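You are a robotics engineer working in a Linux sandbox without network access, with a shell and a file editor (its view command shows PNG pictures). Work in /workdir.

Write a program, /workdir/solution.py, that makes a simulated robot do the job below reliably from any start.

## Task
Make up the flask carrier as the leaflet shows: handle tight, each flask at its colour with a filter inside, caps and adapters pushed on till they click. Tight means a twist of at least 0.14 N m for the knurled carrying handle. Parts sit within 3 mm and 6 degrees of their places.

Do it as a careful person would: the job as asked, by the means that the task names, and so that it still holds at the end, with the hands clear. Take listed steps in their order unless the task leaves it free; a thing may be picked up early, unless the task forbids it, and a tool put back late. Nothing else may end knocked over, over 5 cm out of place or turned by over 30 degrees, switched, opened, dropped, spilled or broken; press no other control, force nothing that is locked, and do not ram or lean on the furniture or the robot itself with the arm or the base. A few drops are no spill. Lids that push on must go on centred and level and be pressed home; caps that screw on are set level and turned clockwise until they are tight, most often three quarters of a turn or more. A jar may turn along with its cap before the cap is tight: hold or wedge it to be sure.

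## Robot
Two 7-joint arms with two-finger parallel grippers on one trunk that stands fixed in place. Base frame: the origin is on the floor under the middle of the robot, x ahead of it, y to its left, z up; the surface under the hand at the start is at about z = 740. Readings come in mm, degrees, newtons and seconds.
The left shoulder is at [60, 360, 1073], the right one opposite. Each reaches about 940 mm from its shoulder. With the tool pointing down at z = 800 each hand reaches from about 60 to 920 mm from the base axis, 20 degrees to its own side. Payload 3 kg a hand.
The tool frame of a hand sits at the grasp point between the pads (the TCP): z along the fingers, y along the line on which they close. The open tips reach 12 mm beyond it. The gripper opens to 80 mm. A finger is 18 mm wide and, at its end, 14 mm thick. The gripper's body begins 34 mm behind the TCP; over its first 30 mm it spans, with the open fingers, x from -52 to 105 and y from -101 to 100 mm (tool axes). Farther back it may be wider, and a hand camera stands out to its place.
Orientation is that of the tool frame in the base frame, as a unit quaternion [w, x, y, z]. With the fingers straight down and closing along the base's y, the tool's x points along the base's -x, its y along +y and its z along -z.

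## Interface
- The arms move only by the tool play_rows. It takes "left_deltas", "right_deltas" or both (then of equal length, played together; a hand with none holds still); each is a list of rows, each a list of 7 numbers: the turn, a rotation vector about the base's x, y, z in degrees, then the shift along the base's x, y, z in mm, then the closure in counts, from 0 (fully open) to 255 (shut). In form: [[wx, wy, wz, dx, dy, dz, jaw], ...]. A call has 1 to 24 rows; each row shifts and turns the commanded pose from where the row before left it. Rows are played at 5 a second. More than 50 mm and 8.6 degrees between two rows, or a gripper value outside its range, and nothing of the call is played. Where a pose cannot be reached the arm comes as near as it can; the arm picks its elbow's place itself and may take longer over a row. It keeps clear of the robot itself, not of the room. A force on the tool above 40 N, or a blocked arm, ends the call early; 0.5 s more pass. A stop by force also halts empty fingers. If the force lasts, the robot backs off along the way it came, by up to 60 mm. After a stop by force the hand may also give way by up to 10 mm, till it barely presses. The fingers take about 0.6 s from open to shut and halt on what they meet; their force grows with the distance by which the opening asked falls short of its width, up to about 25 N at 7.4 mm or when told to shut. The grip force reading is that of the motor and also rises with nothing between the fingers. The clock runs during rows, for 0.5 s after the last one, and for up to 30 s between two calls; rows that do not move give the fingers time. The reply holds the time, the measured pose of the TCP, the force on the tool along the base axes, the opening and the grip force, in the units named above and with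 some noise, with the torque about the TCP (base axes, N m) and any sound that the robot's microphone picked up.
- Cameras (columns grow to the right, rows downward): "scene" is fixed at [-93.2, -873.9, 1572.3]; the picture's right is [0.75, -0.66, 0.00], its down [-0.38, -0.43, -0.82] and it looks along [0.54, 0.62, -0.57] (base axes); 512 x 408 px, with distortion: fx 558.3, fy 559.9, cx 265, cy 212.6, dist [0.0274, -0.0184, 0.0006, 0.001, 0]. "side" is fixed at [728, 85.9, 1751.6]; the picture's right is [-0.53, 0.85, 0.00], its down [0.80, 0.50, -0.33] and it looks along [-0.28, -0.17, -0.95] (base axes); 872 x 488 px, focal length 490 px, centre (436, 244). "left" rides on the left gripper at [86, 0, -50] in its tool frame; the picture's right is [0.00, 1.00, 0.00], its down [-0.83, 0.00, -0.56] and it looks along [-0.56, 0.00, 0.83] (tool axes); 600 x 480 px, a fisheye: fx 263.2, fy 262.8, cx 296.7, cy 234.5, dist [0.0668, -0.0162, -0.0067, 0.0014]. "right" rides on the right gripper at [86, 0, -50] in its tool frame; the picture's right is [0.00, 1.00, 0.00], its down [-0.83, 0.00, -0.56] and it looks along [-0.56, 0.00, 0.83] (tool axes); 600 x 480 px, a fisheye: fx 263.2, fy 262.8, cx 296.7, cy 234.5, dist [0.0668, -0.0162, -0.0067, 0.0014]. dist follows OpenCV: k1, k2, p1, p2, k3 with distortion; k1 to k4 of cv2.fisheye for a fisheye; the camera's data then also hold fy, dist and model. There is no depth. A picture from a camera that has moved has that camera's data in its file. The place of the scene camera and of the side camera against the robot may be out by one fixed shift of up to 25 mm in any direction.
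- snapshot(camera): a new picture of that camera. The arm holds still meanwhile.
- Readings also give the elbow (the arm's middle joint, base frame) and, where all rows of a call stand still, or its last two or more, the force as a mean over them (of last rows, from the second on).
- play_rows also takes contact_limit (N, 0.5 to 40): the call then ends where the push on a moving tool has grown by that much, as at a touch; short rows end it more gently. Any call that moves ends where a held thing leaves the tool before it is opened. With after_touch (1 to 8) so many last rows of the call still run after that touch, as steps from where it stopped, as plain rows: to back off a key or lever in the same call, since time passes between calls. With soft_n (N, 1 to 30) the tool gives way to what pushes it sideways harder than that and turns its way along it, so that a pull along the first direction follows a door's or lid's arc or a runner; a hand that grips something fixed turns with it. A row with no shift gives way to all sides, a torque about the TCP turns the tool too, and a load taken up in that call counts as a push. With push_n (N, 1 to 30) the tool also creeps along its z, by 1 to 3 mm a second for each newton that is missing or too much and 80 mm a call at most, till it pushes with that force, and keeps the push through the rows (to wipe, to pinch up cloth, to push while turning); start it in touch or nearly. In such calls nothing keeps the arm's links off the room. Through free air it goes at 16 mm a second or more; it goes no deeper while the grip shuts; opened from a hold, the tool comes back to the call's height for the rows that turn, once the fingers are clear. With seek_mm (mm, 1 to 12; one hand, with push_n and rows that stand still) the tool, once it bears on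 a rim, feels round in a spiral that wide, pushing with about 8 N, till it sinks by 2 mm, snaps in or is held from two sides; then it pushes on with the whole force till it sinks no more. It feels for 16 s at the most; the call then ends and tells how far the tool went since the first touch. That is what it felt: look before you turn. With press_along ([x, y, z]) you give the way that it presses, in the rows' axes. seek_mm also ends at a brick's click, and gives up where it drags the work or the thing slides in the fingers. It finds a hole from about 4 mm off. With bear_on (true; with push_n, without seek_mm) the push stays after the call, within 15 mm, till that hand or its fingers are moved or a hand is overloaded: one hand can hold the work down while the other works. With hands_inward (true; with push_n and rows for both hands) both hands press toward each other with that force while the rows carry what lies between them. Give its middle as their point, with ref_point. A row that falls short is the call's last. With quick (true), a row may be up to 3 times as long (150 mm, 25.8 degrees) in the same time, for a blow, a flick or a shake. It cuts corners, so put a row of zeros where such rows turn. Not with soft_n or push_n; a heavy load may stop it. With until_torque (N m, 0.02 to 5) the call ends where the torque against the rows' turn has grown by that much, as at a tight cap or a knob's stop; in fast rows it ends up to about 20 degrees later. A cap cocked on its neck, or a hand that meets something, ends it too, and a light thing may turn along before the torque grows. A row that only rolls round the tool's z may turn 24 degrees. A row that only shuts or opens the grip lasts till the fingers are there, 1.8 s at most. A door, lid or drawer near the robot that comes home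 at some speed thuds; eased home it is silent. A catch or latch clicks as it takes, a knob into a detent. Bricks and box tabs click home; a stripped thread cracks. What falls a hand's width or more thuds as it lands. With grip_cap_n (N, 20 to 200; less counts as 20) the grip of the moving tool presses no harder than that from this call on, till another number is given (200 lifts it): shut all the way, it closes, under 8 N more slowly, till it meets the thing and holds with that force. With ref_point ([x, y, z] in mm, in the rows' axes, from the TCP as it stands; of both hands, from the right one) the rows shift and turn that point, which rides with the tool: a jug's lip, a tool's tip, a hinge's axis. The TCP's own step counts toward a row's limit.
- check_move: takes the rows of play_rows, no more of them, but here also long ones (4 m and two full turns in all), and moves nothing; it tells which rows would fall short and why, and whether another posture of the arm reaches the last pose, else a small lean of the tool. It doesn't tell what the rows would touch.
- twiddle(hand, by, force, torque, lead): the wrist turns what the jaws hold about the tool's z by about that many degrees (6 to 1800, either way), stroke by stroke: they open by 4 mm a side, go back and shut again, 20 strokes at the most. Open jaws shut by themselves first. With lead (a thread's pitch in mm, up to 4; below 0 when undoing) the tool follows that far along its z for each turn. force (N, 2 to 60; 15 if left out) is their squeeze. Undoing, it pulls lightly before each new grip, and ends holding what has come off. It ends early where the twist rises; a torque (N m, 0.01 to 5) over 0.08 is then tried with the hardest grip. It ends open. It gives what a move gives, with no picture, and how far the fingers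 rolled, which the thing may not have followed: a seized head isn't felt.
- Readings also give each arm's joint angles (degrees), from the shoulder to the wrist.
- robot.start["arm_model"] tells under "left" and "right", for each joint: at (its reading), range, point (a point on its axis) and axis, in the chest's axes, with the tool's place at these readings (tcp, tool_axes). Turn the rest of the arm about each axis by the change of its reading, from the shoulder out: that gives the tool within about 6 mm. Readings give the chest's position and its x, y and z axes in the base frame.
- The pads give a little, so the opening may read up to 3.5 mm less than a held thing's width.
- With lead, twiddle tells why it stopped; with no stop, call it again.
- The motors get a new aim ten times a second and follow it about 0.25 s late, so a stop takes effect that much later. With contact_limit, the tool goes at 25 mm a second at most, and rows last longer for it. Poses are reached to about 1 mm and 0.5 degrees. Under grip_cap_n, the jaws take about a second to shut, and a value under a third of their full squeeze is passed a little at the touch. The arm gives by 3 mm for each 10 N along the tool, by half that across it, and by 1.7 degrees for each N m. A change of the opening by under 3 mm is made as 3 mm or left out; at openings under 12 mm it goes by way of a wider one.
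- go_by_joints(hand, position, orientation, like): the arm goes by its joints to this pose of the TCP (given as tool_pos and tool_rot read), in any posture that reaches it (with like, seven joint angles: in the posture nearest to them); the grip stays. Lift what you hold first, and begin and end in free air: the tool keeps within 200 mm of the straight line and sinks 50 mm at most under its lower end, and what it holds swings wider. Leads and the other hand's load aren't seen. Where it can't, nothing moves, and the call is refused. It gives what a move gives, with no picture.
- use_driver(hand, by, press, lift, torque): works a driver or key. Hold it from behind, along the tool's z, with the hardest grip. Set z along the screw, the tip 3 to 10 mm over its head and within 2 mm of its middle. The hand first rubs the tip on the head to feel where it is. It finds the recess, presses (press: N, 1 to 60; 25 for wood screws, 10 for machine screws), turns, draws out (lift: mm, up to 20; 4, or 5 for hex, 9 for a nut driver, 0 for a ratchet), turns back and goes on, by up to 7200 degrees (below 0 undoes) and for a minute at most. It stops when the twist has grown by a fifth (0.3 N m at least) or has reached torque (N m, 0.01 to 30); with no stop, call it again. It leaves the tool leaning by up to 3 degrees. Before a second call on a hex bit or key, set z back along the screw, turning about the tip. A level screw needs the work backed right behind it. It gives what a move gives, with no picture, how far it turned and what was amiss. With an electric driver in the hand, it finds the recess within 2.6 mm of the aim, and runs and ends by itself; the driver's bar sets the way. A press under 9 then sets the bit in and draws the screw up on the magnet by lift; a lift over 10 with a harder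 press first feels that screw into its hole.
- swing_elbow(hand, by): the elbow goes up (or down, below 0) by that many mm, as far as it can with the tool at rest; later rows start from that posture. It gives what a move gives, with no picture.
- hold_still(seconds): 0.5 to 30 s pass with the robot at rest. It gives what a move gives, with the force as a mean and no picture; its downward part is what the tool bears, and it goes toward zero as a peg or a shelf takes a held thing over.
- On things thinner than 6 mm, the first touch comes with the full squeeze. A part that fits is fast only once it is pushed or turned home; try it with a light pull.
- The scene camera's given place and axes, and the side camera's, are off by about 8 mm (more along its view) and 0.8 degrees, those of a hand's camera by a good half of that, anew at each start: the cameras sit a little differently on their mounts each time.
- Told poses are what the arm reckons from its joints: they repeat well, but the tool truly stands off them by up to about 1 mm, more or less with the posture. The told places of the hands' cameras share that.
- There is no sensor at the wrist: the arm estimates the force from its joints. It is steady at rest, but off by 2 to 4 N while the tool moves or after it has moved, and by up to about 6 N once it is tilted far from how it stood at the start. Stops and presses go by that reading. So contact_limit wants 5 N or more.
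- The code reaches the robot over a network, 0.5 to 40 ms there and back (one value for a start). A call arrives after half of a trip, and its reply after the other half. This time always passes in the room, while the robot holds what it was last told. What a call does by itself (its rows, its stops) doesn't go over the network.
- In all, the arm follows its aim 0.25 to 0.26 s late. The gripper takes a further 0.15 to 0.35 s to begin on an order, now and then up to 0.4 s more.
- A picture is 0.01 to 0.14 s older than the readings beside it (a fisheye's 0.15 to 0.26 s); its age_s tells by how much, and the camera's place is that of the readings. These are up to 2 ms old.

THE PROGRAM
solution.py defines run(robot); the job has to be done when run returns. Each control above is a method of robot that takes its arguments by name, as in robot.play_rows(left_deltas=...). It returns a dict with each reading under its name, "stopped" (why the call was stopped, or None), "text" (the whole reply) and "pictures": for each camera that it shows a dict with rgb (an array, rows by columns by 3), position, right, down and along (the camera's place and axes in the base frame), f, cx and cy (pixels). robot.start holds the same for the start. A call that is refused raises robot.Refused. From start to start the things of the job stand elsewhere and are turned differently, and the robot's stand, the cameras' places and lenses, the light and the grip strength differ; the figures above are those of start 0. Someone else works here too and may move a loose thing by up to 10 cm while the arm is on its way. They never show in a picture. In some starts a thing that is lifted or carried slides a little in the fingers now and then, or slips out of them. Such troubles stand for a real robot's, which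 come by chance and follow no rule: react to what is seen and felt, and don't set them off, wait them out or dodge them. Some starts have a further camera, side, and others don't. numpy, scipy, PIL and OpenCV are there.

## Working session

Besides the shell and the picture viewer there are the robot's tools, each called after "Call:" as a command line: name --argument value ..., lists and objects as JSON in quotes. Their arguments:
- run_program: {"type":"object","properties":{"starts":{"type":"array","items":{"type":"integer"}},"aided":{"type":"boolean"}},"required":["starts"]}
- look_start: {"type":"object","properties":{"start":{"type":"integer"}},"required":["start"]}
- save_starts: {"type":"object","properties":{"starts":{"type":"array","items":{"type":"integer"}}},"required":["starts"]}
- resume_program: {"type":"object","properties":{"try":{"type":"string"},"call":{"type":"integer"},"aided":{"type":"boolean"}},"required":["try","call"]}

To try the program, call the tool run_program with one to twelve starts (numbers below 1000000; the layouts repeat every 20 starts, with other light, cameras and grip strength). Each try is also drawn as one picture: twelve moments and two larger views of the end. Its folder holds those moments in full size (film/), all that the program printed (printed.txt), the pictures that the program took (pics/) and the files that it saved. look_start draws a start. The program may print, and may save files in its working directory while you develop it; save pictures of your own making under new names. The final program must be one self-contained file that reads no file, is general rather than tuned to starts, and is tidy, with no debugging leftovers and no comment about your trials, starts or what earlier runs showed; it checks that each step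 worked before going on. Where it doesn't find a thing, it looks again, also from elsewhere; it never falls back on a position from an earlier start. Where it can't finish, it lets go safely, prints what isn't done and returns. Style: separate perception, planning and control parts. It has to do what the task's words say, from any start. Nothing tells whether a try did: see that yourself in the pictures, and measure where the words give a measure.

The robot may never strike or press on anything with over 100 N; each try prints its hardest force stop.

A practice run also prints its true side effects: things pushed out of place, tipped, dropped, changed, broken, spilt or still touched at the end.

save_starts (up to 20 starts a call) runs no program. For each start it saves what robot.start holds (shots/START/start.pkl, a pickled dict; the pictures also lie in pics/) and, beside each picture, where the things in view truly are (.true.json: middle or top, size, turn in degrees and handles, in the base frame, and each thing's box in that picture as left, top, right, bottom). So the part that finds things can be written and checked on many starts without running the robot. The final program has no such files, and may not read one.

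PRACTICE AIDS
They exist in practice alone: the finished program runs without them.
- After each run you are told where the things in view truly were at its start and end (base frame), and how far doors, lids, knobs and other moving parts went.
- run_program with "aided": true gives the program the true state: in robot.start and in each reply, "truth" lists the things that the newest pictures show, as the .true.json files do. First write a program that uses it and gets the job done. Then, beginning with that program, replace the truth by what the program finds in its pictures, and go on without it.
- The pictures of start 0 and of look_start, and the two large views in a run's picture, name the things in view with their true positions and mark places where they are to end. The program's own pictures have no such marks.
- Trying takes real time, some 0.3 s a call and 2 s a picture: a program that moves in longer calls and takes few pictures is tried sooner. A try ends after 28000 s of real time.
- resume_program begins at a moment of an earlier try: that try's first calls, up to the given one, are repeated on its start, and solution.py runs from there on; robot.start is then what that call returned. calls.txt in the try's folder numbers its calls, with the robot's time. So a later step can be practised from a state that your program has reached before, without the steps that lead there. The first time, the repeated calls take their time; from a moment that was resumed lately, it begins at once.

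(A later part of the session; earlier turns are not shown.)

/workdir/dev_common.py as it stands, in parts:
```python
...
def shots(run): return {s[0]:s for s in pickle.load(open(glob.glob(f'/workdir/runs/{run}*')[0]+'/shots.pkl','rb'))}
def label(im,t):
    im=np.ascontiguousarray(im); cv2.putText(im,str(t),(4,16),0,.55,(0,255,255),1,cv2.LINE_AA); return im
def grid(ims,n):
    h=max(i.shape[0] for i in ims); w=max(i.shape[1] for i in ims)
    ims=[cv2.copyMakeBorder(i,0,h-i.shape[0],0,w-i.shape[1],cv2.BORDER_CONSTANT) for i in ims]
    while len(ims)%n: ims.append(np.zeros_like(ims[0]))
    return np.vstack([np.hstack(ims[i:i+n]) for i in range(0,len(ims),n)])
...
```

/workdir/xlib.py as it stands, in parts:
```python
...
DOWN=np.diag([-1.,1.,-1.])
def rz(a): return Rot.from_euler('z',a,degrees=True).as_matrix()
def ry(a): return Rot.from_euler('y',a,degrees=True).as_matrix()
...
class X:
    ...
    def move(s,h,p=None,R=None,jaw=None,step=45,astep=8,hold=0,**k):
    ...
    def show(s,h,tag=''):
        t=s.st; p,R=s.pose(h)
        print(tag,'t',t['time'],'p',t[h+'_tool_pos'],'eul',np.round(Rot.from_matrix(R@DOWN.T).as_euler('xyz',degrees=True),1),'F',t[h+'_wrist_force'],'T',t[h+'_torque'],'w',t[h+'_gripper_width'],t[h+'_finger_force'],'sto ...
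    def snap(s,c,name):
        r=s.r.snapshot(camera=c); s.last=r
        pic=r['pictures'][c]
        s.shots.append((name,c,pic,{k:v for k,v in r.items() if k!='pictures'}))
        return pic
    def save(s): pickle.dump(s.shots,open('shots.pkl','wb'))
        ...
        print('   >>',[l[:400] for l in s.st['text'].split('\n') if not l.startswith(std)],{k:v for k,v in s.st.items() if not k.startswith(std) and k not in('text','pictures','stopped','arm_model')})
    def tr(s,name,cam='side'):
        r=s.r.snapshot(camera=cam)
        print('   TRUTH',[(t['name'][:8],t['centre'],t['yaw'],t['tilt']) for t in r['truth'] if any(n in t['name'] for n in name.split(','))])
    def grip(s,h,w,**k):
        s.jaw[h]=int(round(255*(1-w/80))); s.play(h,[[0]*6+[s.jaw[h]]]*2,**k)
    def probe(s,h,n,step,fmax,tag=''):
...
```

Call:
resume_program --try "005_start4" --call 32 --aided true

```text
start 4: the program ran to its end; ended at 304 s after 123 calls; force stops 0; side effects: none; picture: runs/006_start4/film.png
truly, at the start (base frame, mm): flask carrier middle [546.0, 7.0, 758.0], turned 7.0 degrees; red-taped flask middle [663.0, 328.0, 799.0], turned -91.0 degrees; white filter insert middle [440.0, -165.0, 753.0], turned -93.0 degrees; blue-taped flask middle [597.0, 329.0, 799.0], turned -91.0 degrees; white filter insert middle [436.0, -236.0, 753.0], turned -93.0 degrees; yellow-taped flask middle [662.0, 244.0, 799.0], turned -91.0 degrees; white filter insert middle [493.0, -124.0, 752.0], turned 31.0 degrees; green-taped flask middle [596.0, 245.0, 799.0], turned -91.0 degrees; white filter insert middle [491.0, -288.0, 751.0], turned 26.0 degrees; knurled carrying handle middle [655.0, -213.0, 824.0], turned -93.0 degrees; brown rubber cap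 middle [459.0, 331.0, 769.0], turned -91.0 degrees; angled steel adapter middle [576.0, -167.0, 790.0], turned -93.0 degrees; brown rubber cap middle [458.0, 247.0, 769.0], turned -91.0 degrees; angled steel adapter middle [571.0, -250.0, 790.0], turned -93.0 degrees; brown rubber cap middle [527.0, 330.0, 769.0], turned -91.0 degrees; angled steel adapter middle [638.0, -170.0, 790.0], turned -93.0 degrees
truly, at the end (base frame, mm): flask carrier middle [546.0, 7.0, 758.0], turned 7.0 degrees; red-taped flask middle [439.0, -7.0, 801.0], turned -91.0 degrees; white filter insert middle [499.0, 2.0, 854.0], turned -95.0 degrees; blue-taped flask middle [499.0, 2.0, 801.0], turned -95.0 degrees; white filter insert middle [594.0, 13.0, 854.0], turned -93.0 degrees; yellow-taped flask middle [594.0, 13.0, 801.0], turned -91.0 degrees; white filter insert middle [493.0, -124.0, 752.0], turned 31.0 degrees; green-taped flask middle [653.0, 20.0, 801.0], turned -91.0 degrees; white filter insert middle [491.0, -288.0, 751.0], turned 26.0 degrees; knurled carrying handle middle [546.0, 7.0, 834.0], turned -98.0 degrees; brown rubber cap middle [460.0, 331.0, 769.0], turned -91.0 degrees; angled steel adapter middle [576.0, -167.0, 790.0], turned -93.0 degrees; brown rubber cap middle [458.0, 247.0, 769.0], turned -91.0 degrees; angled steel adapter middle [571.0, -250.0, 790.0], turned -93.0 degrees; brown rubber cap middle [528.0, 330.0, 769.0], turned -91.0 degrees; angled steel adapter middle [638.0, -170.0, 790.0], turned -93.0 degrees
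, 0.14] w 30.5 22.9 stop None []
   TRUTH [('red-tape', [439.0, -7.0, 840.0], -92.0, 1)]
 t 213.4 p [438.9, -6.0, 856.1] eul [ 0.2 -0.   7.3] F [2.4, 0.1, 0.4] T [0.1, 0.54, -0.03] w 30.5 22.9 stop None []
 854.2:0.1(2,-0) 853.1:0.2(2,0) 851.8:0.8(2,1) 851.4:3.6(2,1) 851.3:8.5(1,2)
   TRUTH [('red-tape', [439.0, -7.0, 801.0], -91.0, 0)]
green t 229.2 p [596.6, 245.2, 849.5] eul [ 0.1 -0.2  7.1] F [0.8, -1.7, 2.9] T [0.02, 0.23, 0.07] w 30.5 22.9 stop None []
 t 235.0 p [653.2, 19.5, 889.0] eul [-0.3  0.   6.8] F [0.0, 1.2, 1.9] T [0.12, 0.11, 0.14] w 30.5 22.9 stop None []
   TRUTH [('green-ta', [653.0, 19.0, 839.0], -92.0, 0)]
 t 236.9 p [653.7, 21.1, 856.7] eul [-0.1  0.   6.9] F [-1.2, -1.8, 1.2] T [0.08, 0.16, 0.04] w 30.5 23.1 stop None []
 856.2:2.0(1,-1) 855.1:2.9(3,-1) 854.7:6.1(3,-1)
   TRUTH [('green-ta', [653.0, 20.0, 801.0], -91.0, 0)]
blue t 251.9 p [440.0, -165.6, 763.2] eul [-0.  -0.1  7. ] F [0.6, 0.8, -2.3] T [0.05, 0.12, 0.04] w 29.0 23.0 stop None []
 t 258.4 p [498.2, 2.1, 878.8] eul [ 0.2 -0.1  6.8] F [0.0, 0.2, 0.7] T [-0.08, -0.08, 0.07] w 29.0 22.8 stop None []
   TRUTH [('white fi', [499.0, 2.0, 869.0], -94.0, 0), ('white fi', [436.0, -236.0, 753.0], -93.0, 0), ('white fi', [493.0, -124.0, 752.0], 31.0, 27), ('white fi', [491.0, -288.0, 751.0], 26.0, 19)]
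 877.8:0.5(0,0) 876.4:0.3(1,0) 875.0:-0.2(1,1) 873.5:-0.3(0,1) 872.1:-0.2(1,1) 870.7:-0.2(1,1) 869.1:0.2(0,1) 867.8:-0.1(0,1) 866.6:0.9(1,1) 866.5:4.7(0,0) 866.5:6.6(1,-0)
   TRUTH [('white fi', [499.0, 2.0, 854.0], -95.0, 0), ('white fi', [436.0, -236.0, 753.0], -93.0, 0), ('white fi', [493.0, -124.0, 752.0], 31.0, 27), ('white fi', [491.0, -288.0, 751.0], 26.0, 19)]
yellow t 279.7 p [436.0, -235.5, 763.6] eul [ 0.1 -0.   7.2] F [0.1, 0.4, -1.1] T [-0.14, 0.0, -0.02] w 29.0 23.2 stop None []
 t 285.2 p [594.3, 13.2, 879.8] eul [0.  0.3 6.8] F [0.8, 0.9, -0.2] T [0.06, 0.07, 0.08] w 29.0 23.6 stop None []
   TRUTH [('white fi', [499.0, 2.0, 854.0], -95.0, 0), ('white fi', [594.0, 13.0, 870.0], -94.0, 0), ('white fi', [493.0, -124.0, 752.0], 31.0, 27), ('white fi', [491.0, -288.0, 751.0], 26.0, 19)]
 878.8:-0.1(1,1) 877.4:-0.3(1,1) 876.1:-0.4(1,1) 874.6:-0.3(1,1) 872.3:-0.4(0,1) 871.0:-0.4(1,1) 870.1:-0.7(1,1) 867.5:-0.8(1,0) 866.8:-0.9(1,0) 866.6:1.1(1,0) 866.5:5.0(1,1) 866.6:6.7(-0,-1)
   TRUTH [('white fi', [499.0, 2.0, 854.0], -95.0, 0), ('white fi', [594.0, 13.0, 854.0], -93.0, 0), ('white fi', [493.0, -124.0, 752.0], 31.0, 27), ('white fi', [491.0, -288.0, 751.0], 26.0, 19)]
```

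```bash
cd /workdir; head -22 runs/006_start4/printed.txt | cut -c1-200; python3 -c "
from dev_common import *
S=shots('006')
cv2.imwrite('v/a.png',grid([label(S[k][2]['rgb'][::-1,::-1,::-1],k) for k in ('blue_hover','yellow_hover','green_hover','blue_fhover','yellow_fhover','yellow_fdone')],3))
"
```

```text
blue t 156.1 p [596.8, 328.5, 851.1] eul [  0.  -25.6   7. ] F [2.1, -0.5, 7.6] T [0.08, 0.55, 0.12] w 30.2 22.5 stop None []
 t 162.0 p [498.4, 1.4, 889.9] eul [  0.1 -24.9   6.7] F [2.0, 0.8, -0.1] T [-0.05, 0.4, 0.02] w 30.2 23.0 stop None []
   TRUTH [('blue-tap', [500.0, 2.0, 838.0], -95.0, 2)]
 t 164.0 p [498.7, 1.4, 855.9] eul [  0.  -24.9   7.3] F [-0.7, -1.6, -0.9] T [-0.01, 0.09, 0.12] w 30.2 22.6 stop None []
 854.7:-0.5(-1,-2) 853.2:0.6(-0,-3) 853.1:4.8(-1,-2) 853.1:7.1(-1,-2)
zero rows t 169.6 p [498.6, 0.6, 853.1] eul [  0.1 -25.1   7.3] F [-1.1, -1.8, 7.0] T [0.46, 0.06, 0.27] w 30.2 22.6 stop None []
zero rows t 170.8 p [498.6, 0.6, 853.1] eul [  0.1 -25.1   7.3] F [-1.1, -1.8, 7.1] T [0.46, 0.07, 0.27] w 30.2 23.2 stop None []
   TRUTH [('blue-tap', [498.0, 1.0, 801.0], -95.0, 0)]
yellow t 180.5 p [662.5, 243.5, 849.7] eul [-0.  11.7  7.5] F [-1.2, 0.9, 5.1] T [0.08, 0.12, -0.05] w 30.5 23.1 stop None []
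 t 186.3 p [593.5, 12.7, 889.7] eul [ 0.1 12.1  7.2] F [0.4, 0.3, -0.2] T [0.09, 0.18, 0.07] w 30.5 22.7 stop None []
   TRUTH [('yellow-t', [592.0, 12.0, 839.0], -91.0, 1)]
 t 188.2 p [594.3, 13.4, 856.1] eul [ 0.2 11.8  7.2] F [1.5, 2.6, 1.9] T [0.4, -0.08, 0.1] w 30.5 22.9 stop None []
 854.2:1.8(2,3) 853.1:2.3(1,2) 851.9:2.1(1,2) 851.7:6.4(-0,3)
   TRUTH [('yellow-t', [594.0, 12.0, 801.0], -91.0, 0)]
red t 204.3 p [663.0, 328.1, 849.0] eul [ 0.1 -0.2  7.1] F [0.1, 0.5, 2.7] T [0.09, 0.03, 0.2] w 30.5 23.2 stop None []
 t 211.5 p [439.1, -6.4, 890.0] eul [-0.3  0.2  6.8] F [0.1, -0.3, 0.7] T [0.16, 0.07, 0.14] w 30.5 22.9 stop None []
   TRUTH [('red-tape', [439.0, -7.0, 840.0], -92.0, 1)]
 t 213.4 p [438.9, -6.0, 856.1] eul [ 0.2 -0.   7.3] F [2.4, 0.1, 0.4] T [0.1, 0.54, -0.03] w 30.5 22.9 stop None []
 854.2:0.1(2,-0) 853.1:0.2(2,0) 851.8:0.8(2,1) 851.4:3.6(2,1) 851.3:8.5(1,2)
   TRUTH [('red-tape', [439.0, -7.0, 801.0], -91.0, 0)]
green t 229.2 p [596.6, 245.2, 849.5] eul [ 0.1 -0.2  7.1] F [0.8, -1.7, 2.9] T [0.02, 0.23, 0.07] w 30.5 22.9 stop None []
 t 235.0 p [653.2, 19.5, 889.0] eul [-0.3  0.   6.8] F [0.0, 1.2, 1.9] T [0.12, 0.11, 0.14] w 30.5 22.9 stop None []
```

View /workdir/v/a.png

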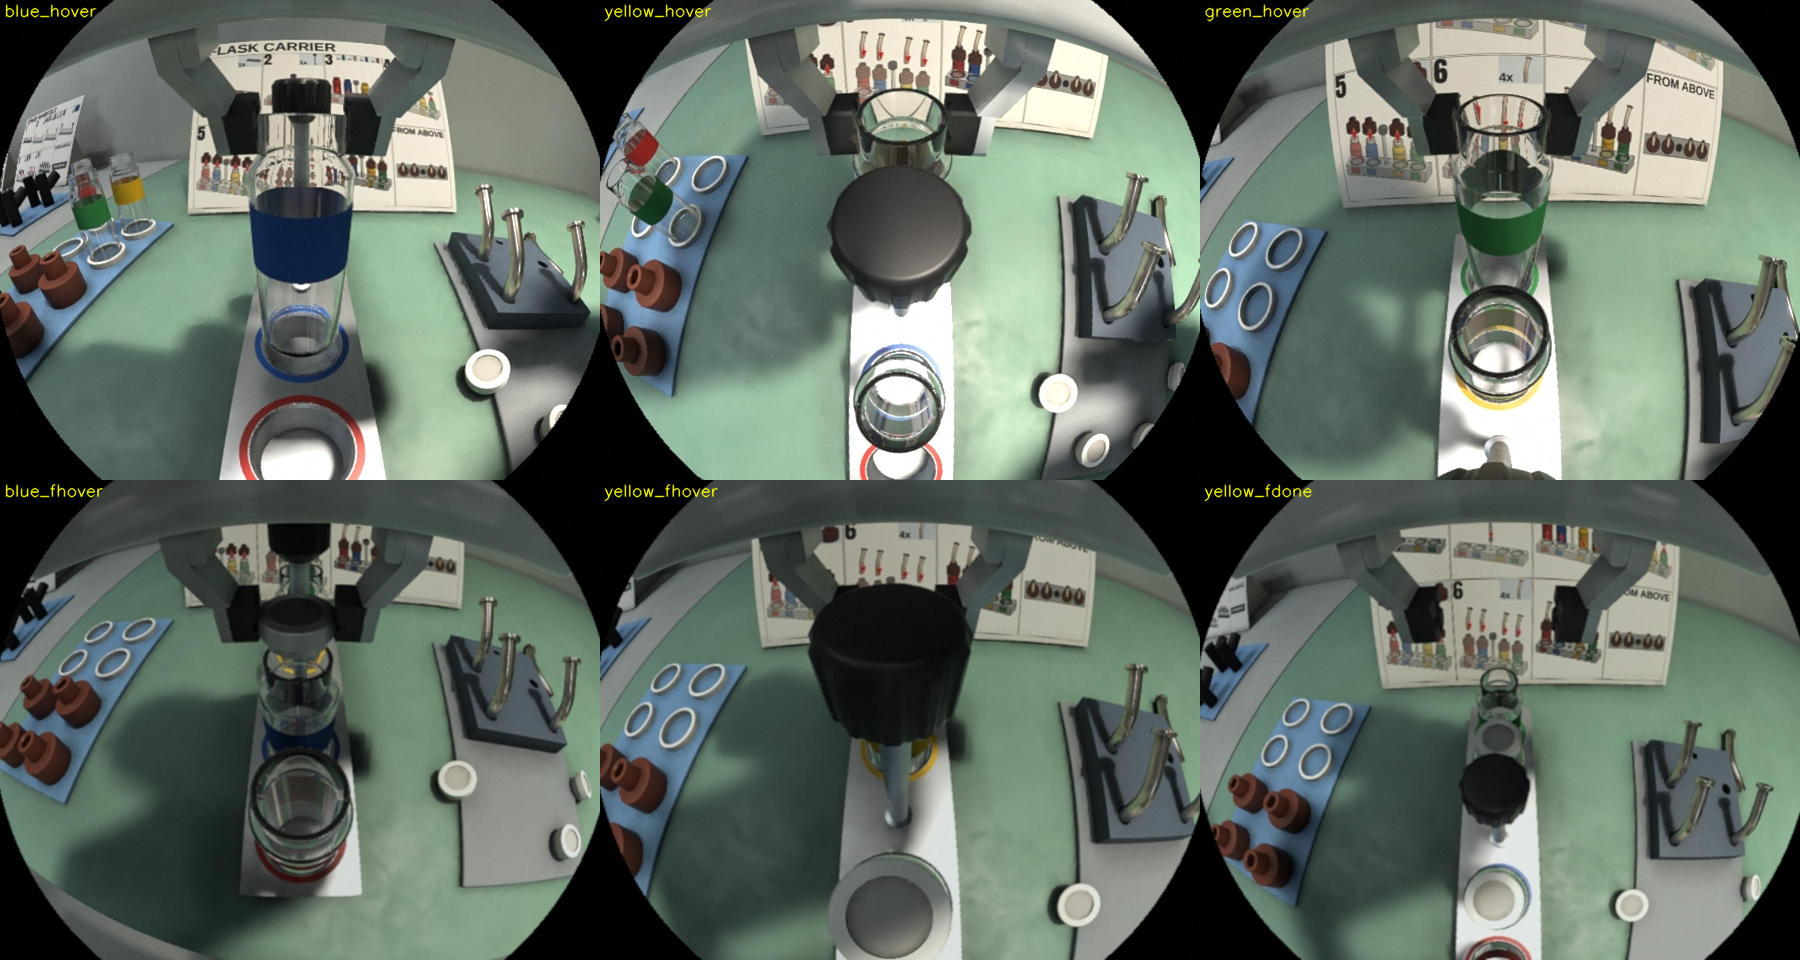

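```bash
cd /workdir; cat > explore1.py <<'E'
def run(robot):
    x=X(robot)
    C=np.array([546,7.]); ex=rz(7)[:2,0]
    W={c:C+ex*d for c,d in zip(('red','blue','yellow','green'),(-108,-48,48,108))}
    h='left'
    for col,P,zg in (('blue',(460,331),787),('yellow',(458,247),770)):
        R=rz(-30)@DOWN if col=='blue' else rz(7)@DOWN
        x.move(h,[*P,960],R,jaw=80 if zg>780 else 30); x.move(h,[*P,830],R); x.move(h,[*P,zg],R,step=20,hold=1); x.grip(h,0); x.show(h,col)
        x.move(h,[*P,1000],R,step=30); x.move(h,[*W[col],1000],R); x.move(h,[*W[col],zg-746+866],R,step=25,hold=2); x.snap(h,col+'_hover'); x.show(h); x.tr('cap')
        x.move(h,[*W[col],zg-746+854],R,contact_limit=6); x.show(h)
        x.probe(h,22,1.5,28); x.tr('cap')
        x.probe(h,8,-1.5,100)
        x.tr('cap')
        x.grip(h,62); x.move(h,[*W[col],1000],R,step=25); x.tr('cap')
    x.move(h,[450,350,1030],DOWN)
    h='right'
    for col,P in (('blue',(571,-250)),('yellow',(576,-167))):
        a=np.array([*P,790.]); ya=rz(-93)[:,1]
        tip=a-ya*17; tip[2]=746
        tilt=25
        R=rz(-3)@ry(-tilt+4)@DOWN
        G=tip+np.array([0,0,46])+ya*4.5
        x.move(h,G+[0,0,200],R,jaw=160); x.move(h,G+[0,0,70],R,hold=1); x.snap(h,col+'_apre'); x.move(h,G,R,step=15,hold=1); x.grip(h,0); x.show(h,col); x.snap(h,col+'_agrip')
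        x.move(h,G+[0,0,40],R,step=15); x.move(h,G+[0,0,250],R);  x.tr('adapter')
        R=rz(97)@ry(-tilt)@DOWN; T=np.array([*W[col],0])+rz(97)[:,0]*1.5
        x.move(h,T+[0,0,1040],R); x.move(h,T+[0,0,940],R,step=25,hold=2); x.snap(h,col+'_ahover'); x.show(h); x.tr('adapter')
        x.probe(h,30,1.5,28); x.tr('adapter'); x.snap(h,col+'_ain')
        x.probe(h,8,-1.5,100); x.tr('adapter')
        x.grip(h,30); x.move(h,T+[0,0,1050],R,step=25); x.tr('adapter'); x.snap(h,col+'_adone')
    x.move(h,[500,-300,1050],DOWN)
    x.save()
E
cat xlib.py explore1.py > solution.py
```

```text
(no output)
```

Call:
resume_program --try "006_start4" --call 123 --aided true

```text
start 4: the program ran to its end; ended at 490 s after 208 calls; force stops 0; side effects: none; picture: runs/007_start4/film.png
truly, at the start (base frame, mm): flask carrier middle [546.0, 7.0, 758.0], turned 7.0 degrees; red-taped flask middle [663.0, 328.0, 799.0], turned -91.0 degrees; white filter insert middle [440.0, -165.0, 753.0], turned -93.0 degrees; blue-taped flask middle [597.0, 329.0, 799.0], turned -91.0 degrees; white filter insert middle [436.0, -236.0, 753.0], turned -93.0 degrees; yellow-taped flask middle [662.0, 244.0, 799.0], turned -91.0 degrees; white filter insert middle [493.0, -124.0, 752.0], turned 31.0 degrees; green-taped flask middle [596.0, 245.0, 799.0], turned -91.0 degrees; white filter insert middle [491.0, -288.0, 751.0], turned 26.0 degrees; knurled carrying handle middle [655.0, -213.0, 824.0], turned -93.0 degrees; brown rubber cap middle [459.0, 331.0, 769.0], turned -91.0 degrees; angled steel adapter middle [576.0, -167.0, 790.0], turned -93.0 degrees; brown rubber cap middle [458.0, 247.0, 769.0], turned -91.0 degrees; angled steel adapter middle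 [571.0, -250.0, 790.0], turned -93.0 degrees; brown rubber cap middle [527.0, 330.0, 769.0], turned -91.0 degrees; angled steel adapter middle [638.0, -170.0, 790.0], turned -93.0 degrees
truly, at the end (base frame, mm): flask carrier middle [546.0, 7.0, 758.0], turned 7.0 degrees; red-taped flask middle [439.0, -7.0, 801.0], turned -91.0 degrees; white filter insert middle [569.0, -75.0, 747.0], turned -82.0 degrees; blue-taped flask middle [498.0, 1.0, 801.0], turned -95.0 degrees; white filter insert middle [436.0, -237.0, 753.0], turned -93.0 degrees; yellow-taped flask middle [594.0, 13.0, 801.0], turned -91.0 degrees; white filter insert middle [493.0, -124.0, 752.0], turned 30.0 degrees; green-taped flask middle [653.0, 20.0, 801.0], turned -91.0 degrees; white filter insert middle [491.0, -288.0, 751.0], turned 27.0 degrees; knurled carrying handle middle [546.0, 7.0, 834.0], turned -98.0 degrees; brown rubber cap middle [442.0, 52.0, 764.0], turned 63.0 degrees; angled steel adapter middle [557.0, 169.0, 752.0], turned -5.0 degrees; brown rubber cap middle [637.0, 191.0, 767.0], turned -104.0 degrees; angled steel adapter middle [505.0, 155.0, 749.0], turned -10.0 degrees; brown rubber cap middle [528.0, 330.0, 769.0], turned -91.0 degrees; angled steel adapter middle [637.0, -170.0, 790.0], turned -93.0 degrees
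18.7:-0.1(0,0) 917.1:-0.4(0,0) 916.1:-0.2(0,0) 914.6:0.3(0,1) 912.2:0.1(-0,1) 911.4:0.0(0,1) 909.8:0.1(-0,1) 908.8:0.2(-0,1) 906.1:0.1(-0,1) 905.3:-0.2(0,1) 903.8:-0.4(-0,2) 902.0:-0.0(-0,1) 900.9:0.2(-0,1) 899.5:0.3(-0,1) 898.0:0.6(0,1) 896.4:0.8(0,0) 894.7:0.8(-0,0)
   TRUTH [('angled s', [576.0, -167.0, 790.0], -93.0, 4), ('angled s', [498.0, 14.0, 893.0], 7.0, 1), ('angled s', [638.0, -170.0, 790.0], -93.0, 4)]
 895.8:0.2(-0,0) 897.5:-0.2(-0,0) 898.9:-0.7(-0,0) 900.7:-1.3(-0,0) 901.7:-1.3(-0,0) 903.9:-1.9(-0,0) 904.8:-1.8(-0,0) 906.1:-1.8(-0,-0)
   TRUTH [('angled s', [576.0, -167.0, 790.0], -93.0, 4), ('angled s', [498.0, 15.0, 904.0], 7.0, 1), ('angled s', [638.0, -170.0, 790.0], -93.0, 4)]
   TRUTH [('angled s', [576.0, -167.0, 790.0], -93.0, 4), ('angled s', [505.0, 155.0, 749.0], -10.0, 92), ('angled s', [638.0, -170.0, 790.0], -93.0, 4)]
yellow t 432.7 p [564.3, -166.2, 792.8] eul [ -0.1 -21.3  -3.1] F [1.0, 0.4, -0.9] T [0.31, 0.13, 0.03] w 12.0 23.4 stop None []
   TRUTH [('angled s', [574.0, -167.0, 1039.0], -92.0, 4), ('angled s', [505.0, 155.0, 749.0], -10.0, 92), ('angled s', [637.0, -170.0, 790.0], -93.0, 4)]
 t 440.2 p [592.6, 14.6, 939.5] eul [  0.1 -25.1  97.4] F [0.0, 0.5, -0.6] T [-0.11, 0.02, 0.09] w 12.0 22.8 stop None []
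   TRUTH [('angled s', [591.0, 25.0, 937.0], 8.0, 1), ('angled s', [505.0, 155.0, 749.0], -10.0, 92), ('angled s', [637.0, -170.0, 790.0], -93.0, 4)]
 938.0:-0.4(-0,1) 937.1:-0.2(-0,1) 935.4:-0.2(-0,1) 934.1:-0.1(-0,1) 931.8:0.0(-0,0) 930.7:0.1(-0,1) 929.2:-0.1(0,0) 927.3:0.2(1,0) 926.3:0.3(1,0) 924.7:0.3(1,0) 923.1:0.3(1,0) 921.5:0.2(1,0) 920.1:0.3(1,0) 918.9:0.1(1,0) 917.5:0.3(1,-0) 915.2:-0.3(1,-0) 914.4:-0.4(1,-0) 912.7:-0.3(1,-0) 910.9:-0.4(1,-0) 909.8:-0.3(1,-1) 908.2:-0.5(2,-0) 906.6:-0.3(1,-1) 905.5:-0.3(1,-1) 903.5:-0.1(1,-1) 902.5:-0.2(1,-0) 900.3:-0.6(1,-0) 899.2:-0.5(1,-1) 897.7:-1.0(1,-0) 896.3:-1.0(1,-0) 894.7:-1.0(1,-0)
   TRUTH [('angled s', [591.0, 25.0, 892.0], 8.0, 1), ('angled s', [505.0, 155.0, 749.0], -10.0, 92), ('angled s', [637.0, -170.0, 790.0], -93.0, 4)]
 895.8:-1.4(1,-0) 897.6:-2.3(1,-0) 898.9:-2.4(1,-0) 900.8:-2.6(1,-0) 901.7:-2.6(1,-0) 903.2:-2.9(0,-0) 905.0:-2.6(0,-0) 906.8:-2.5(-0,0)
   TRUTH [('angled s', [591.0, 25.0, 904.0], 8.0, 1), ('angled s', [505.0, 155.0, 749.0], -10.0, 92), ('angled s', [637.0, -170.0, 790.0], -93.0, 4)]
   TRUTH [('angled s', [557.0, 169.0, 752.0], -5.0, 102), ('angled s', [505.0, 155.0, 749.0], -10.0, 92), ('angled s', [637.0, -170.0, 790.0], -93.0, 4)]
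```

```bash
cd /workdir; cat runs/007*/printed.txt | cut -c1-700 | sed 's/brown ru/c/g; s/angled s/a/g; s/\.0\b//g'
```

```text
blue t 273.7 p [460.5, 331.3, 787.8] eul [ -0.2  -0.1 -29.8] F [1.9, 0.5, 3.9] T [-0.05, 0.26, 0.12] w 19.2 23.1 stop None []
 t 278.5 p [484.5, 122.4, 999.3] eul [  0.5   0.3 -30.1] F [1.5, 3.9, 3.3] T [0.14, 0.35, 0.11] w 18.5 23.1 stop None []
   TRUTH [('c', [484, 123, 981], -92, 2), ('c', [458, 247, 769], -91, 0), ('c', [528, 330, 769], -91, 0)]
 t 279.3 p [484.5, 122.4, 999.3] eul [  0.5   0.3 -30.1] F [1.9, 3.7, 2.9] T [0.09, 0.34, 0.12] w 18.5 22.8 stop None []
 998.1:3.8(2,4) 997:4.4(3,3) 995.3:4.8(3,3) 994.2:4.5(3,4) 992.1:5.6(3,4) 991.1:5.4(2,5) 989.3:4.8(1,5) 988:4.6(1,5) 986.7:3.8(1,6) 984.9:3.9(-0,7) 983.5:3.8(-0,7) 982:4.5(-1,7) 980.2:4(-1,6) 979.1:4.3(-1,6) 977.5:3(-2,5) 975.2:3.1(-1,6) 974.3:2.9(-1,6) 973.1:3.1(-1,6) 971:3.1(-2,6) 970.3:3.7(-1,6) 968.7:4.1(-2,6) 967.2:3.1(-1,6)
   TRUTH [('c', [482, 123, 949], -92, 2), ('c', [458, 247, 769], -91, 0), ('c', [528, 330, 769], -91, 0)]
 967.5:1.4(-1,6) 968:-0.6(-1,5) 969.4:-2.4(-0,5) 970.4:-3.2(-0,6) 972.3:-2.7(-1,5) 974:-3.2(0,5) 974.9:-3.2(0,5) 976.6:-2.5(-1,5)
   TRUTH [('c', [482, 123, 958], -92, 4), ('c', [458, 247, 769], -91, 0), ('c', [528, 330, 769], -91, 0)]
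   TRUTH [('c', [483, 126, 764], -118, 90), ('c', [458, 247, 769], -91, 0), ('c', [528, 330, 769], -91, 0)]
yellow t 321.6 p [457.3, 247.5, 770.2] eul [-0.2  0.1  7.1] F [0.5, -0.6, 2] T [0.23, 0.19, 0.22] w 34 20.3 stop None []
 t 325.6 p [514.7, 149.3, 999.8] eul [ 0.2 -0.2  6.7] F [-0.3, 0.9, -0.2] T [0.07, 0.14, 0.16] w 34 20.2 stop None []
   TRUTH [('c', [483, 126, 764], -118, 90), ('c', [515, 149, 999], -93, 1), ('c', [528, 330, 769], -91, 0)]
 t 326.4 p [515.7, 148.9, 998.6] eul [ 0.1 -0.2  6.7] F [-0.1, 0.2, 1.3] T [0.13, 0.16, 0.11] w 34 19.9 stop None []
 997.5:1.8(-1,-0) 996.4:2.3(-1,1) 994.2:2.4(-1,1) 993.4:1.5(-1,1) 991.3:0.8(-1,1) 989.9:0.3(-1,1) 988.4:-0.6(-0,1) 986.9:0(0,1) 985.4:0.2(0,1) 984:-0.3(0,0) 984.1:-0.3(0,0) 984.1:-0.2(0,0) 984.1:-0.2(0,0) 984.1:-0.3(0,0) 984.1:-0.2(0,0) 984.1:-0.2(0,0) 984.1:-0.2(0,0) 984.1:-0.2(0,0) 984.1:-0.3(0,0) 984.1:-0.3(0,0) 984.1:-0.3(0,0) 984.1:-0.3(0,0)
   TRUTH [('c', [483, 126, 764], -118, 90), ('c', [516, 148, 983], -93, 0), ('c', [528, 330, 769], -91, 0)]
 984.9:-1.3(1,0) 986.8:-1.7(1,-0) 987.8:-1.1(1,0) 989.3:-1.6(2,-0) 991.2:-2(1,-1) 992.5:-1.8(1,-1) 993.9:-1(1,-1) 995.7:-1.1(1,-1)
   TRUTH [('c', [483, 126, 764], -118, 90), ('c', [516, 148, 995], -93, 0), ('c', [528, 330, 769], -91, 0)]
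   TRUTH [('c', [442, 54, 764], 63, 90), ('c', [637, 191, 767], -104, 10), ('c', [528, 330, 769], -91, 0)]
blue t 371 p [558.6, -249.1, 792.1] eul [ -0.1 -21.1  -3. ] F [0.9, 1, -0.3] T [0.17, 0.05, 0.03] w 12 23.5 stop None []
   TRUTH [('a', [576, -167, 790], -93, 4), ('a', [571, -251, 1040], -93, 4), ('a', [638, -170, 790], -93, 4)]
 t 378.8 p [499, 2.5, 939.5] eul [ -0.2 -24.8  97.2] F [0.2, 0.7, -0.7] T [-0.05, 0.05, 0.13] w 12 22.8 stop None []
   TRUTH [('a', [576, -167, 790], -93, 4), ('a', [498, 14, 938], 7, 1), ('a', [638, -170, 790], -93, 4)]
 938.3:-0.8(1,1) 936.8:-0.5(1,1) 935.1:-0.5(1,1) 933.6:-0.1(1,1) 931.9:-0.2(1,0) 930.8:-0.3(0,1) 929.1:-0.1(0,1) 927.9:-0.3(0,1) 926.2:-0.1(1,0) 924.4:-0.1(1,0) 923.6:-0.3(1,0) 921.8:-0.3(0,0) 920.4:0(0,1) 918.7:-0.1(0,0) 917.1:-0.4(0,0) 916.1:-0.2(0,0) 914.6:0.3(0,1) 912.2:0.1(-0,1) 911.4:0(0,1) 909.8:0.1(-0,1) 908.8:0.2(-0,1) 906.1:0.1(-0,1) 905.3:-0.2(0,1) 903.8:-0.4(-0,2) 902:-0(-0,1) 900.9:0.2(-0,1) 899.5:0.3(-0,1) 898:0.6(0,1) 896.4:0.8(0,0) 894.7:0.8(-0,0)
   TRUTH [('a', [576, -167, 790], -93, 4), ('a', [498, 14, 893], 7, 1), ('a', [638, -170, 790], -93, 4)]
 895.8:0.2(-0,0) 897.5:-0.2(-0,0) 898.9:-0.7(-0,0) 900.7:-1.3(-0,0) 901.7:-1.3(-0,0) 903.9:-1.9(-0,0) 904.8:-1.8(-0,0) 906.1:-1.8(-0,-0)
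   TRUTH [('a', [576, -167, 790], -93, 4), ('a', [498, 15, 904], 7, 1), ('a', [638, -170, 790], -93, 4)]
   TRUTH [('a', [576, -167, 790], -93, 4), ('a', [505, 155, 749], -10, 92), ('a', [638, -170, 790], -93, 4)]
yellow t 432.7 p [564.3, -166.2, 792.8] eul [ -0.1 -21.3  -3.1] F [1, 0.4, -0.9] T [0.31, 0.13, 0.03] w 12 23.4 stop None []
   TRUTH [('a', [574, -167, 1039], -92, 4), ('a', [505, 155, 749], -10, 92), ('a', [637, -170, 790], -93, 4)]
 t 440.2 p [592.6, 14.6, 939.5] eul [  0.1 -25.1  97.4] F [0, 0.5, -0.6] T [-0.11, 0.02, 0.09] w 12 22.8 stop None []
   TRUTH [('a', [591, 25, 937], 8, 1), ('a', [505, 155, 749], -10, 92), ('a', [637, -170, 790], -93, 4)]
 938:-0.4(-0,1) 937.1:-0.2(-0,1) 935.4:-0.2(-0,1) 934.1:-0.1(-0,1) 931.8:0(-0,0) 930.7:0.1(-0,1) 929.2:-0.1(0,0) 927.3:0.2(1,0) 926.3:0.3(1,0) 924.7:0.3(1,0) 923.1:0.3(1,0) 921.5:0.2(1,0) 920.1:0.3(1,0) 918.9:0.1(1,0) 917.5:0.3(1,-0) 915.2:-0.3(1,-0) 914.4:-0.4(1,-0) 912.7:-0.3(1,-0) 910.9:-0.4(1,-0) 909.8:-0.3(1,-1) 908.2:-0.5(2,-0) 906.6:-0.3(1,-1) 905.5:-0.3(1,-1) 903.5:-0.1(1,-1) 902.5:-0.2(1,-0) 900.3:-0.6(1,-0) 899.2:-0.5(1,-1) 897.7:-1(1,-0) 896.3:-1(1,-0) 894.7:-1(1,-0)
   TRUTH [('a', [591, 25, 892], 8, 1), ('a', [505, 155, 749], -10, 92), ('a', [637, -170, 790], -93, 4)]
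 895.8:-1.4(1,-0) 897.6:-2.3(1,-0) 898.9:-2.4(1,-0) 900.8:-2.6(1,-0) 901.7:-2.6(1,-0) 903.2:-2.9(0,-0) 905:-2.6(0,-0) 906.8:-2.5(-0,0)
   TRUTH [('a', [591, 25, 904], 8, 1), ('a', [505, 155, 749], -10, 92), ('a', [637, -170, 790], -93, 4)]
   TRUTH [('a', [557, 169, 752], -5, 102), ('a', [505, 155, 749], -10, 92), ('a', [637, -170, 790], -93, 4)]
```

```bash
cd /workdir; tail -2 runs/006*/calls.txt; sed -i 's/out.append(f"{s.st\[h+._tool_pos.\]\[2\]}:{f\[2\]:.1f}({f\[0\]:.0f},{f\[1\]:.0f})"/out.append(f"{s.st[h+'"'_tool_pos'"'][2]}:{f[2]:.0f}"/' xlib.py; grep -n out.append xlib.py
python3 - <<'E'
s=open('/workdir/xlib.py').read()
s=s.replace("""if any(n in t['name'] for n in name.split(','))])""","""if any(n in t['name'] for n in name.split(',')) and t['centre'][2]>zmin])""").replace("def tr(s,name,cam='side'):","def tr(s,name,cam='side',zmin=800):")
open('/workdir/xlib.py','w').write(s)
s=open('/workdir/explore1.py').read()
s=s.replace("x.move(h,T+[0,0,940],R,step=25,hold=2)","x.move(h,T+[0,0,936],R,step=25,hold=2)").replace("x.probe(h,8,-1.5,100)\n        x.tr('cap')","x.probe(h,8,-1.5,100)")
open('/workdir/explore1.py','w').write(s)
E
cat xlib.py explore1.py > solution.py
```

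```text
154 301.8 s snapshot
155 303.9 s play_rows
54:            out.append(f"{s.st[h+'_tool_pos'][2]}:{f[2]:.0f}"+(str(ex) if ex else ''))
```

Call:
resume_program --try "006_start4" --call 155 --aided true

```text
start 4: the program ran to its end; ended at 532 s after 206 calls; force stops 0; side effects: none; picture: runs/008_start4/film.png
truly, at the start (base frame, mm): flask carrier middle [546.0, 7.0, 758.0], turned 7.0 degrees; red-taped flask middle [663.0, 328.0, 799.0], turned -91.0 degrees; white filter insert middle [440.0, -165.0, 753.0], turned -93.0 degrees; blue-taped flask middle [597.0, 329.0, 799.0], turned -91.0 degrees; white filter insert middle [436.0, -236.0, 753.0], turned -93.0 degrees; yellow-taped flask middle [662.0, 244.0, 799.0], turned -91.0 degrees; white filter insert middle [493.0, -124.0, 752.0], turned 31.0 degrees; green-taped flask middle [596.0, 245.0, 799.0], turned -91.0 degrees; white filter insert middle [491.0, -288.0, 751.0], turned 26.0 degrees; knurled carrying handle middle [655.0, -213.0, 824.0], turned -93.0 degrees; brown rubber cap middle [459.0, 331.0, 769.0], turned -91.0 degrees; angled steel adapter middle [576.0, -167.0, 790.0], turned -93.0 degrees; brown rubber cap middle [458.0, 247.0, 769.0], turned -91.0 degrees; angled steel adapter middle [571.0, -250.0, 790.0], turned -93.0 degrees; brown rubber cap middle [527.0, 330.0, 769.0], turned -91.0 degrees; angled steel adapter middle [638.0, -170.0, 790.0], turned -93.0 degrees
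truly, at the end (base frame, mm): flask carrier middle [546.0, 6.0, 758.0], turned 7.0 degrees; red-taped flask middle [439.0, -8.0, 801.0], turned -91.0 degrees; blue-taped flask middle [499.0, 0.0, 801.0], turned -93.0 degrees; yellow-taped flask middle [594.0, 12.0, 801.0], turned -93.0 degrees; white filter insert middle [493.0, -124.0, 752.0], turned 31.0 degrees; green-taped flask middle [654.0, 19.0, 801.0], turned -98.0 degrees; white filter insert middle [491.0, -288.0, 751.0], turned 26.0 degrees; knurled carrying handle middle [546.0, 6.0, 834.0], turned -98.0 degrees; brown rubber cap middle [499.0, 0.0, 863.0], turned -90.0 degrees; angled steel adapter middle [696.0, 164.0, 752.0], turned 5.0 degrees; brown rubber cap middle [594.0, 12.0, 863.0], turned -95.0 degrees; angled steel adapter middle [548.0, 131.0, 749.0], turned -19.0 degrees; brown rubber cap middle [528.0, 330.0, 769.0], turned -91.0 degrees; angled steel adapter middle [638.0, -170.0, 790.0], turned -93.0 degrees; brown rubber cap middle [526.0, 246.0, 769.0], turned -91.0 degrees; angled steel adapter middle [666.0, -306.0, 749.0], turned -104.0 degrees
0.1  7.1] F [0.4, 0.2, 1.6] T [0.25, 0.07, 0.12] w 33.8 21.1 stop stopped in row 1 (left hand): the force on the tool changed by as much as was asked; the commanded pose now lies on the row's line, as far along as the tool got []
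   >> ["left joints allow a turn about the tool's z of: [280.0, -110.0]", 'heard: snap'] {"left joints allow a turn about the tool's z of": [280.0, -110.0], 'heard': 'snap'}
 885.6:4 885.6:7 885.6:8 885.5:12 885.5:14 885.6:18 885.6:20 885.5:23 885.1:25 883.7:25 881.4:24 879.8:24 879.6:25 875.6:25 862.8:3 861.7:2 860.6:3 860.1:6 859.7:7 859.3:10 858.8:11['heard: snap'] 858.8:14
   TRUTH [('brown ru', [498.0, 1.0, 863.0], -92.0, 0), ('brown ru', [595.0, 10.0, 863.0], -94.0, 3)]
 858.8:11 858.8:8 859.0:6 859.1:4 859.7:1 861.4:-1 862.8:-2 864.3:-1
   TRUTH [('brown ru', [498.0, 1.0, 863.0], -92.0, 0), ('brown ru', [594.0, 13.0, 863.0], -94.0, 0)]
blue t 412.9 p [558.4, -249.3, 792.0] eul [ -0. -21.  -3.] F [1.2, 1.0, 0.3] T [0.03, 0.19, -0.07] w 12.0 22.8 stop None []
   TRUTH [('angled s', [572.0, -251.0, 1039.0], -93.0, 4)]
 t 420.7 p [498.6, 1.3, 935.5] eul [  0.  -25.1  97. ] F [1.0, 0.3, -1.5] T [-0.06, 0.06, 0.09] w 12.0 23.4 stop None []
   TRUTH [('angled s', [497.0, 14.0, 934.0], 7.0, 0)]
 934.0:-1 932.6:-1 932.1:2 932.1:4 932.0:8 931.9:10 931.9:14 931.7:15 931.3:17 927.4:15 926.7:15 925.7:17 921.1:13 918.9:8 916.6:6 914.7:6 912.6:6 911.6:7 910.6:7 909.0:7 908.1:7 906.9:8 905.2:8 903.4:7 901.5:7 899.3:6 898.6:7 896.4:7 893.6:5 892.9:5
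   TRUTH [('angled s', [501.0, 7.0, 883.0], 9.0, 76)]
 893.0:2 893.4:-1 894.7:-1 896.2:-1 897.7:-2 899.2:-2 900.6:-2 902.2:-2
   TRUTH [('angled s', [501.0, 6.0, 893.0], 9.0, 76)]
   TRUTH []
yellow t 474.4 p [563.8, -166.2, 792.3] eul [ -0.  -21.   -3.1] F [1.7, 1.5, -0.6] T [0.15, 0.26, 0.1] w 12.0 22.3 stop None []
   TRUTH [('angled s', [576.0, -167.0, 1039.0], -93.0, 4)]
 t 482.1 p [592.8, 14.5, 935.1] eul [ -0.  -24.5  97.7] F [0.8, -0.3, -0.9] T [-0.02, 0.12, 0.14] w 12.0 23.3 stop None []
   TRUTH [('angled s', [591.0, 26.0, 933.0], 8.0, 1)]
 934.0:-0 932.4:-0 932.3:4 932.4:6 932.4:7 932.3:11 932.2:14 932.1:16 931.8:17 930.4:18 927.7:16 926.7:16 925.5:17 921.3:14 919.8:12 916.9:11 916.3:12 915.0:14 914.0:13 912.3:14 910.4:13 907.1:11 905.9:10 904.0:9 901.9:9 900.8:9 898.1:7 896.5:6 893.3:5 892.9:5
   TRUTH [('angled s', [589.0, 18.0, 885.0], 4.0, 76)]
 892.9:2 893.1:0 894.5:-0 896.0:-1 897.1:-1 898.4:-2 899.9:-2 902.3:-2
   TRUTH [('angled s', [589.0, 16.0, 894.0], 3.0, 76)]
   TRUTH []
```

```bash
cd /workdir; cat runs/008*/printed.txt | cut -c1-900 | sed 's/brown ru/c/g; s/angled s/a/g; s/\.0\b//g' | head -24
```

```text
blue t 309 p [459.6, 331.5, 787.1] eul [ -0.3  -0.1 -29.5] F [1.3, 0.5, 0] T [0.2, 0.32, 0.11] w 19.2 22.9 stop None []
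 t 315 p [498.2, 1.2, 906.9] eul [ -0.1  -0.  -30. ] F [1.2, -1, 0.9] T [0.07, 0.13, 0.08] w 19.2 23 stop None []
   TRUTH [('c', [498, 1, 889], -92, 0)]
 t 316.2 p [498.4, 1.7, 902.4] eul [ -0.1  -0.  -30. ] F [1.3, 0.2, 0.4] T [0.03, 0.33, 0.08] w 19.5 23.1 stop stopped in row 1 (left hand): the force on the tool changed by as much as was asked; the commanded pose now lies on the row's line, as far along as the tool got []
   >> ["left joints allow a turn about the tool's z of: [260, -110]", 'heard: snap'] {"left joints allow a turn about the tool's z of": [260, -110], 'heard': 'snap'}
 901.4:1 900.6:3 898.7:3 897:3 895.5:3 893.9:3 893.4:3 892.2:5 890.2:4 888.6:5 886.6:5 884.5:2 883.6:2 882.2:2 882:6 882:7 882:11 881:12['heard: snap'] 881:14 881:17 880.8:19 880.4:21
   TRUTH [('c', [500, 0, 863], -92, 0)]
 880.4:19 880.4:15 880.4:12 880.5:9 880.5:6 880.4:3 880.5:-1 881.2:-3
   TRUTH [('c', [498, 1, 863], -92, 0)]
yellow t 359.9 p [458.1, 247.7, 769.9] eul [ 0.2 -0.   7. ] F [1.5, 0.1, 0.4] T [-0.03, 0.27, 0.2] w 33.8 20.9 stop None []
 t 365.9 p [594, 12.7, 888.9] eul [-0.1 -0.1  7. ] F [1.4, -0.2, 1.9] T [0.03, 0.23, 0.02] w 33.8 20.5 stop None []
   TRUTH [('c', [498, 1, 863], -92, 0), ('c', [594, 12, 888], -93, 0)]
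 t 367 p [594.2, 12.9, 885.7] eul [-0.1 -0.1  7.1] F [0.4, 0.2, 1.6] T [0.25, 0.07, 0.12] w 33.8 21.1 stop stopped in row 1 (left hand): the force on the tool changed by as much as was asked; the commanded pose now lies on the row's line, as far along as the tool got []
   >> ["left joints allow a turn about the tool's z of: [280, -110]", 'heard: snap'] {"left joints allow a turn about the tool's z of": [280, -110], 'heard': 'snap'}
 885.6:4 885.6:7 885.6:8 885.5:12 885.5:14 885.6:18 885.6:20 885.5:23 885.1:25 883.7:25 881.4:24 879.8:24 879.6:25 875.6:25 862.8:3 861.7:2 860.6:3 860.1:6 859.7:7 859.3:10 858.8:11['heard: snap'] 858.8:14
   TRUTH [('c', [498, 1, 863], -92, 0), ('c', [595, 10, 863], -94, 3)]
 858.8:11 858.8:8 859:6 859.1:4 859.7:1 861.4:-1 862.8:-2 864.3:-1
   TRUTH [('c', [498, 1, 863], -92, 0), ('c', [594, 13, 863], -94, 0)]
blue t 412.9 p [558.4, -249.3, 792] eul [ -0. -21.  -3.] F [1.2, 1, 0.3] T [0.03, 0.19, -0.07] w 12 22.8 stop None []
   TRUTH [('a', [572, -251, 1039], -93, 4)]
 t 420.7 p [498.6, 1.3, 935.5] eul [  0.  -25.1  97. ] F [1, 0.3, -1.5] T [-0.06, 0.06, 0.09] w 12 23.4 stop None []
   TRUTH [('a', [497, 14, 934], 7, 0)]
 934:-1 932.6:-1 932.1:2 932.1:4 932:8 931.9:10 931.9:14 931.7:15 931.3:17 927.4:15 926.7:15 925.7:17 921.1:13 918.9:8 916.6:6 914.7:6 912.6:6 911.6:7 910.6:7 909:7 908.1:7 906.9:8 905.2:8 903.4:7 901.5:7 899.3:6 898.6:7 896.4:7 893.6:5 892.9:5
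   TRUTH [('a', [501, 7, 883], 9, 76)]
```

```bash
cd /workdir; awk '$2>398 && $2<412' runs/008*/calls.txt; cat > explore1.py <<'E'
def run(robot):
    x=X(robot)
    W={'blue':np.array([498.4,1.1]),'yellow':np.array([593.8,12.8])}
    h='right'
    for col,P,hg in (('blue',(571.4,-250.4),46),('yellow',(576,-167),40)):
        a=np.array([*P,790.]); ya=rz(-93)[:,1]
        tip=a-ya*21.3; tip[2]=746
        tilt=25
        R=rz(-3)@ry(-tilt+4)@DOWN
        G=tip+np.array([0,0,hg])+ya*hg*.07
        x.move(h,G+[0,0,200],R,jaw=160); x.move(h,G+[0,0,70],R,hold=1); x.snap(h,col+'_apre'); x.move(h,G,R,step=15,hold=1); x.grip(h,0); x.show(h,col); x.snap(h,col+'_agrip')
        x.move(h,G+[0,0,40],R,step=15); x.move(h,G+[0,0,250],R)
        R=rz(97)@ry(-tilt)@DOWN; T=np.array([*W[col],0])
        x.move(h,T+[0,0,1040],R); x.move(h,T+[0,0,890+hg],R,step=25,hold=2); x.snap(h,col+'_ahover'); x.show(h); x.tr('adapter')
        x.probe(h,24,1.5,18); x.tr('adapter'); x.snap(h,col+'_ain')
        x.probe(h,8,-1.5,100); x.tr('adapter')
        x.grip(h,30); x.move(h,T+[0,0,1050],R,step=25); x.tr('adapter'); x.snap(h,col+'_adone')
    x.move(h,[500,-300,1050],DOWN)
    x.save()
E
cat xlib.py explore1.py > solution.py
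```

```text
237 398.2 s play_rows
238 399.3 s play_rows
239 400.4 s play_rows
240 401.6 s play_rows
241 402.9 s play_rows
242 404.6 s play_rows
243 404.6 s snapshot
244 407.2 s play_rows
245 408.5 s play_rows
246 409.8 s play_rows
247 409.9 s snapshot
248 411.6 s play_rows
```

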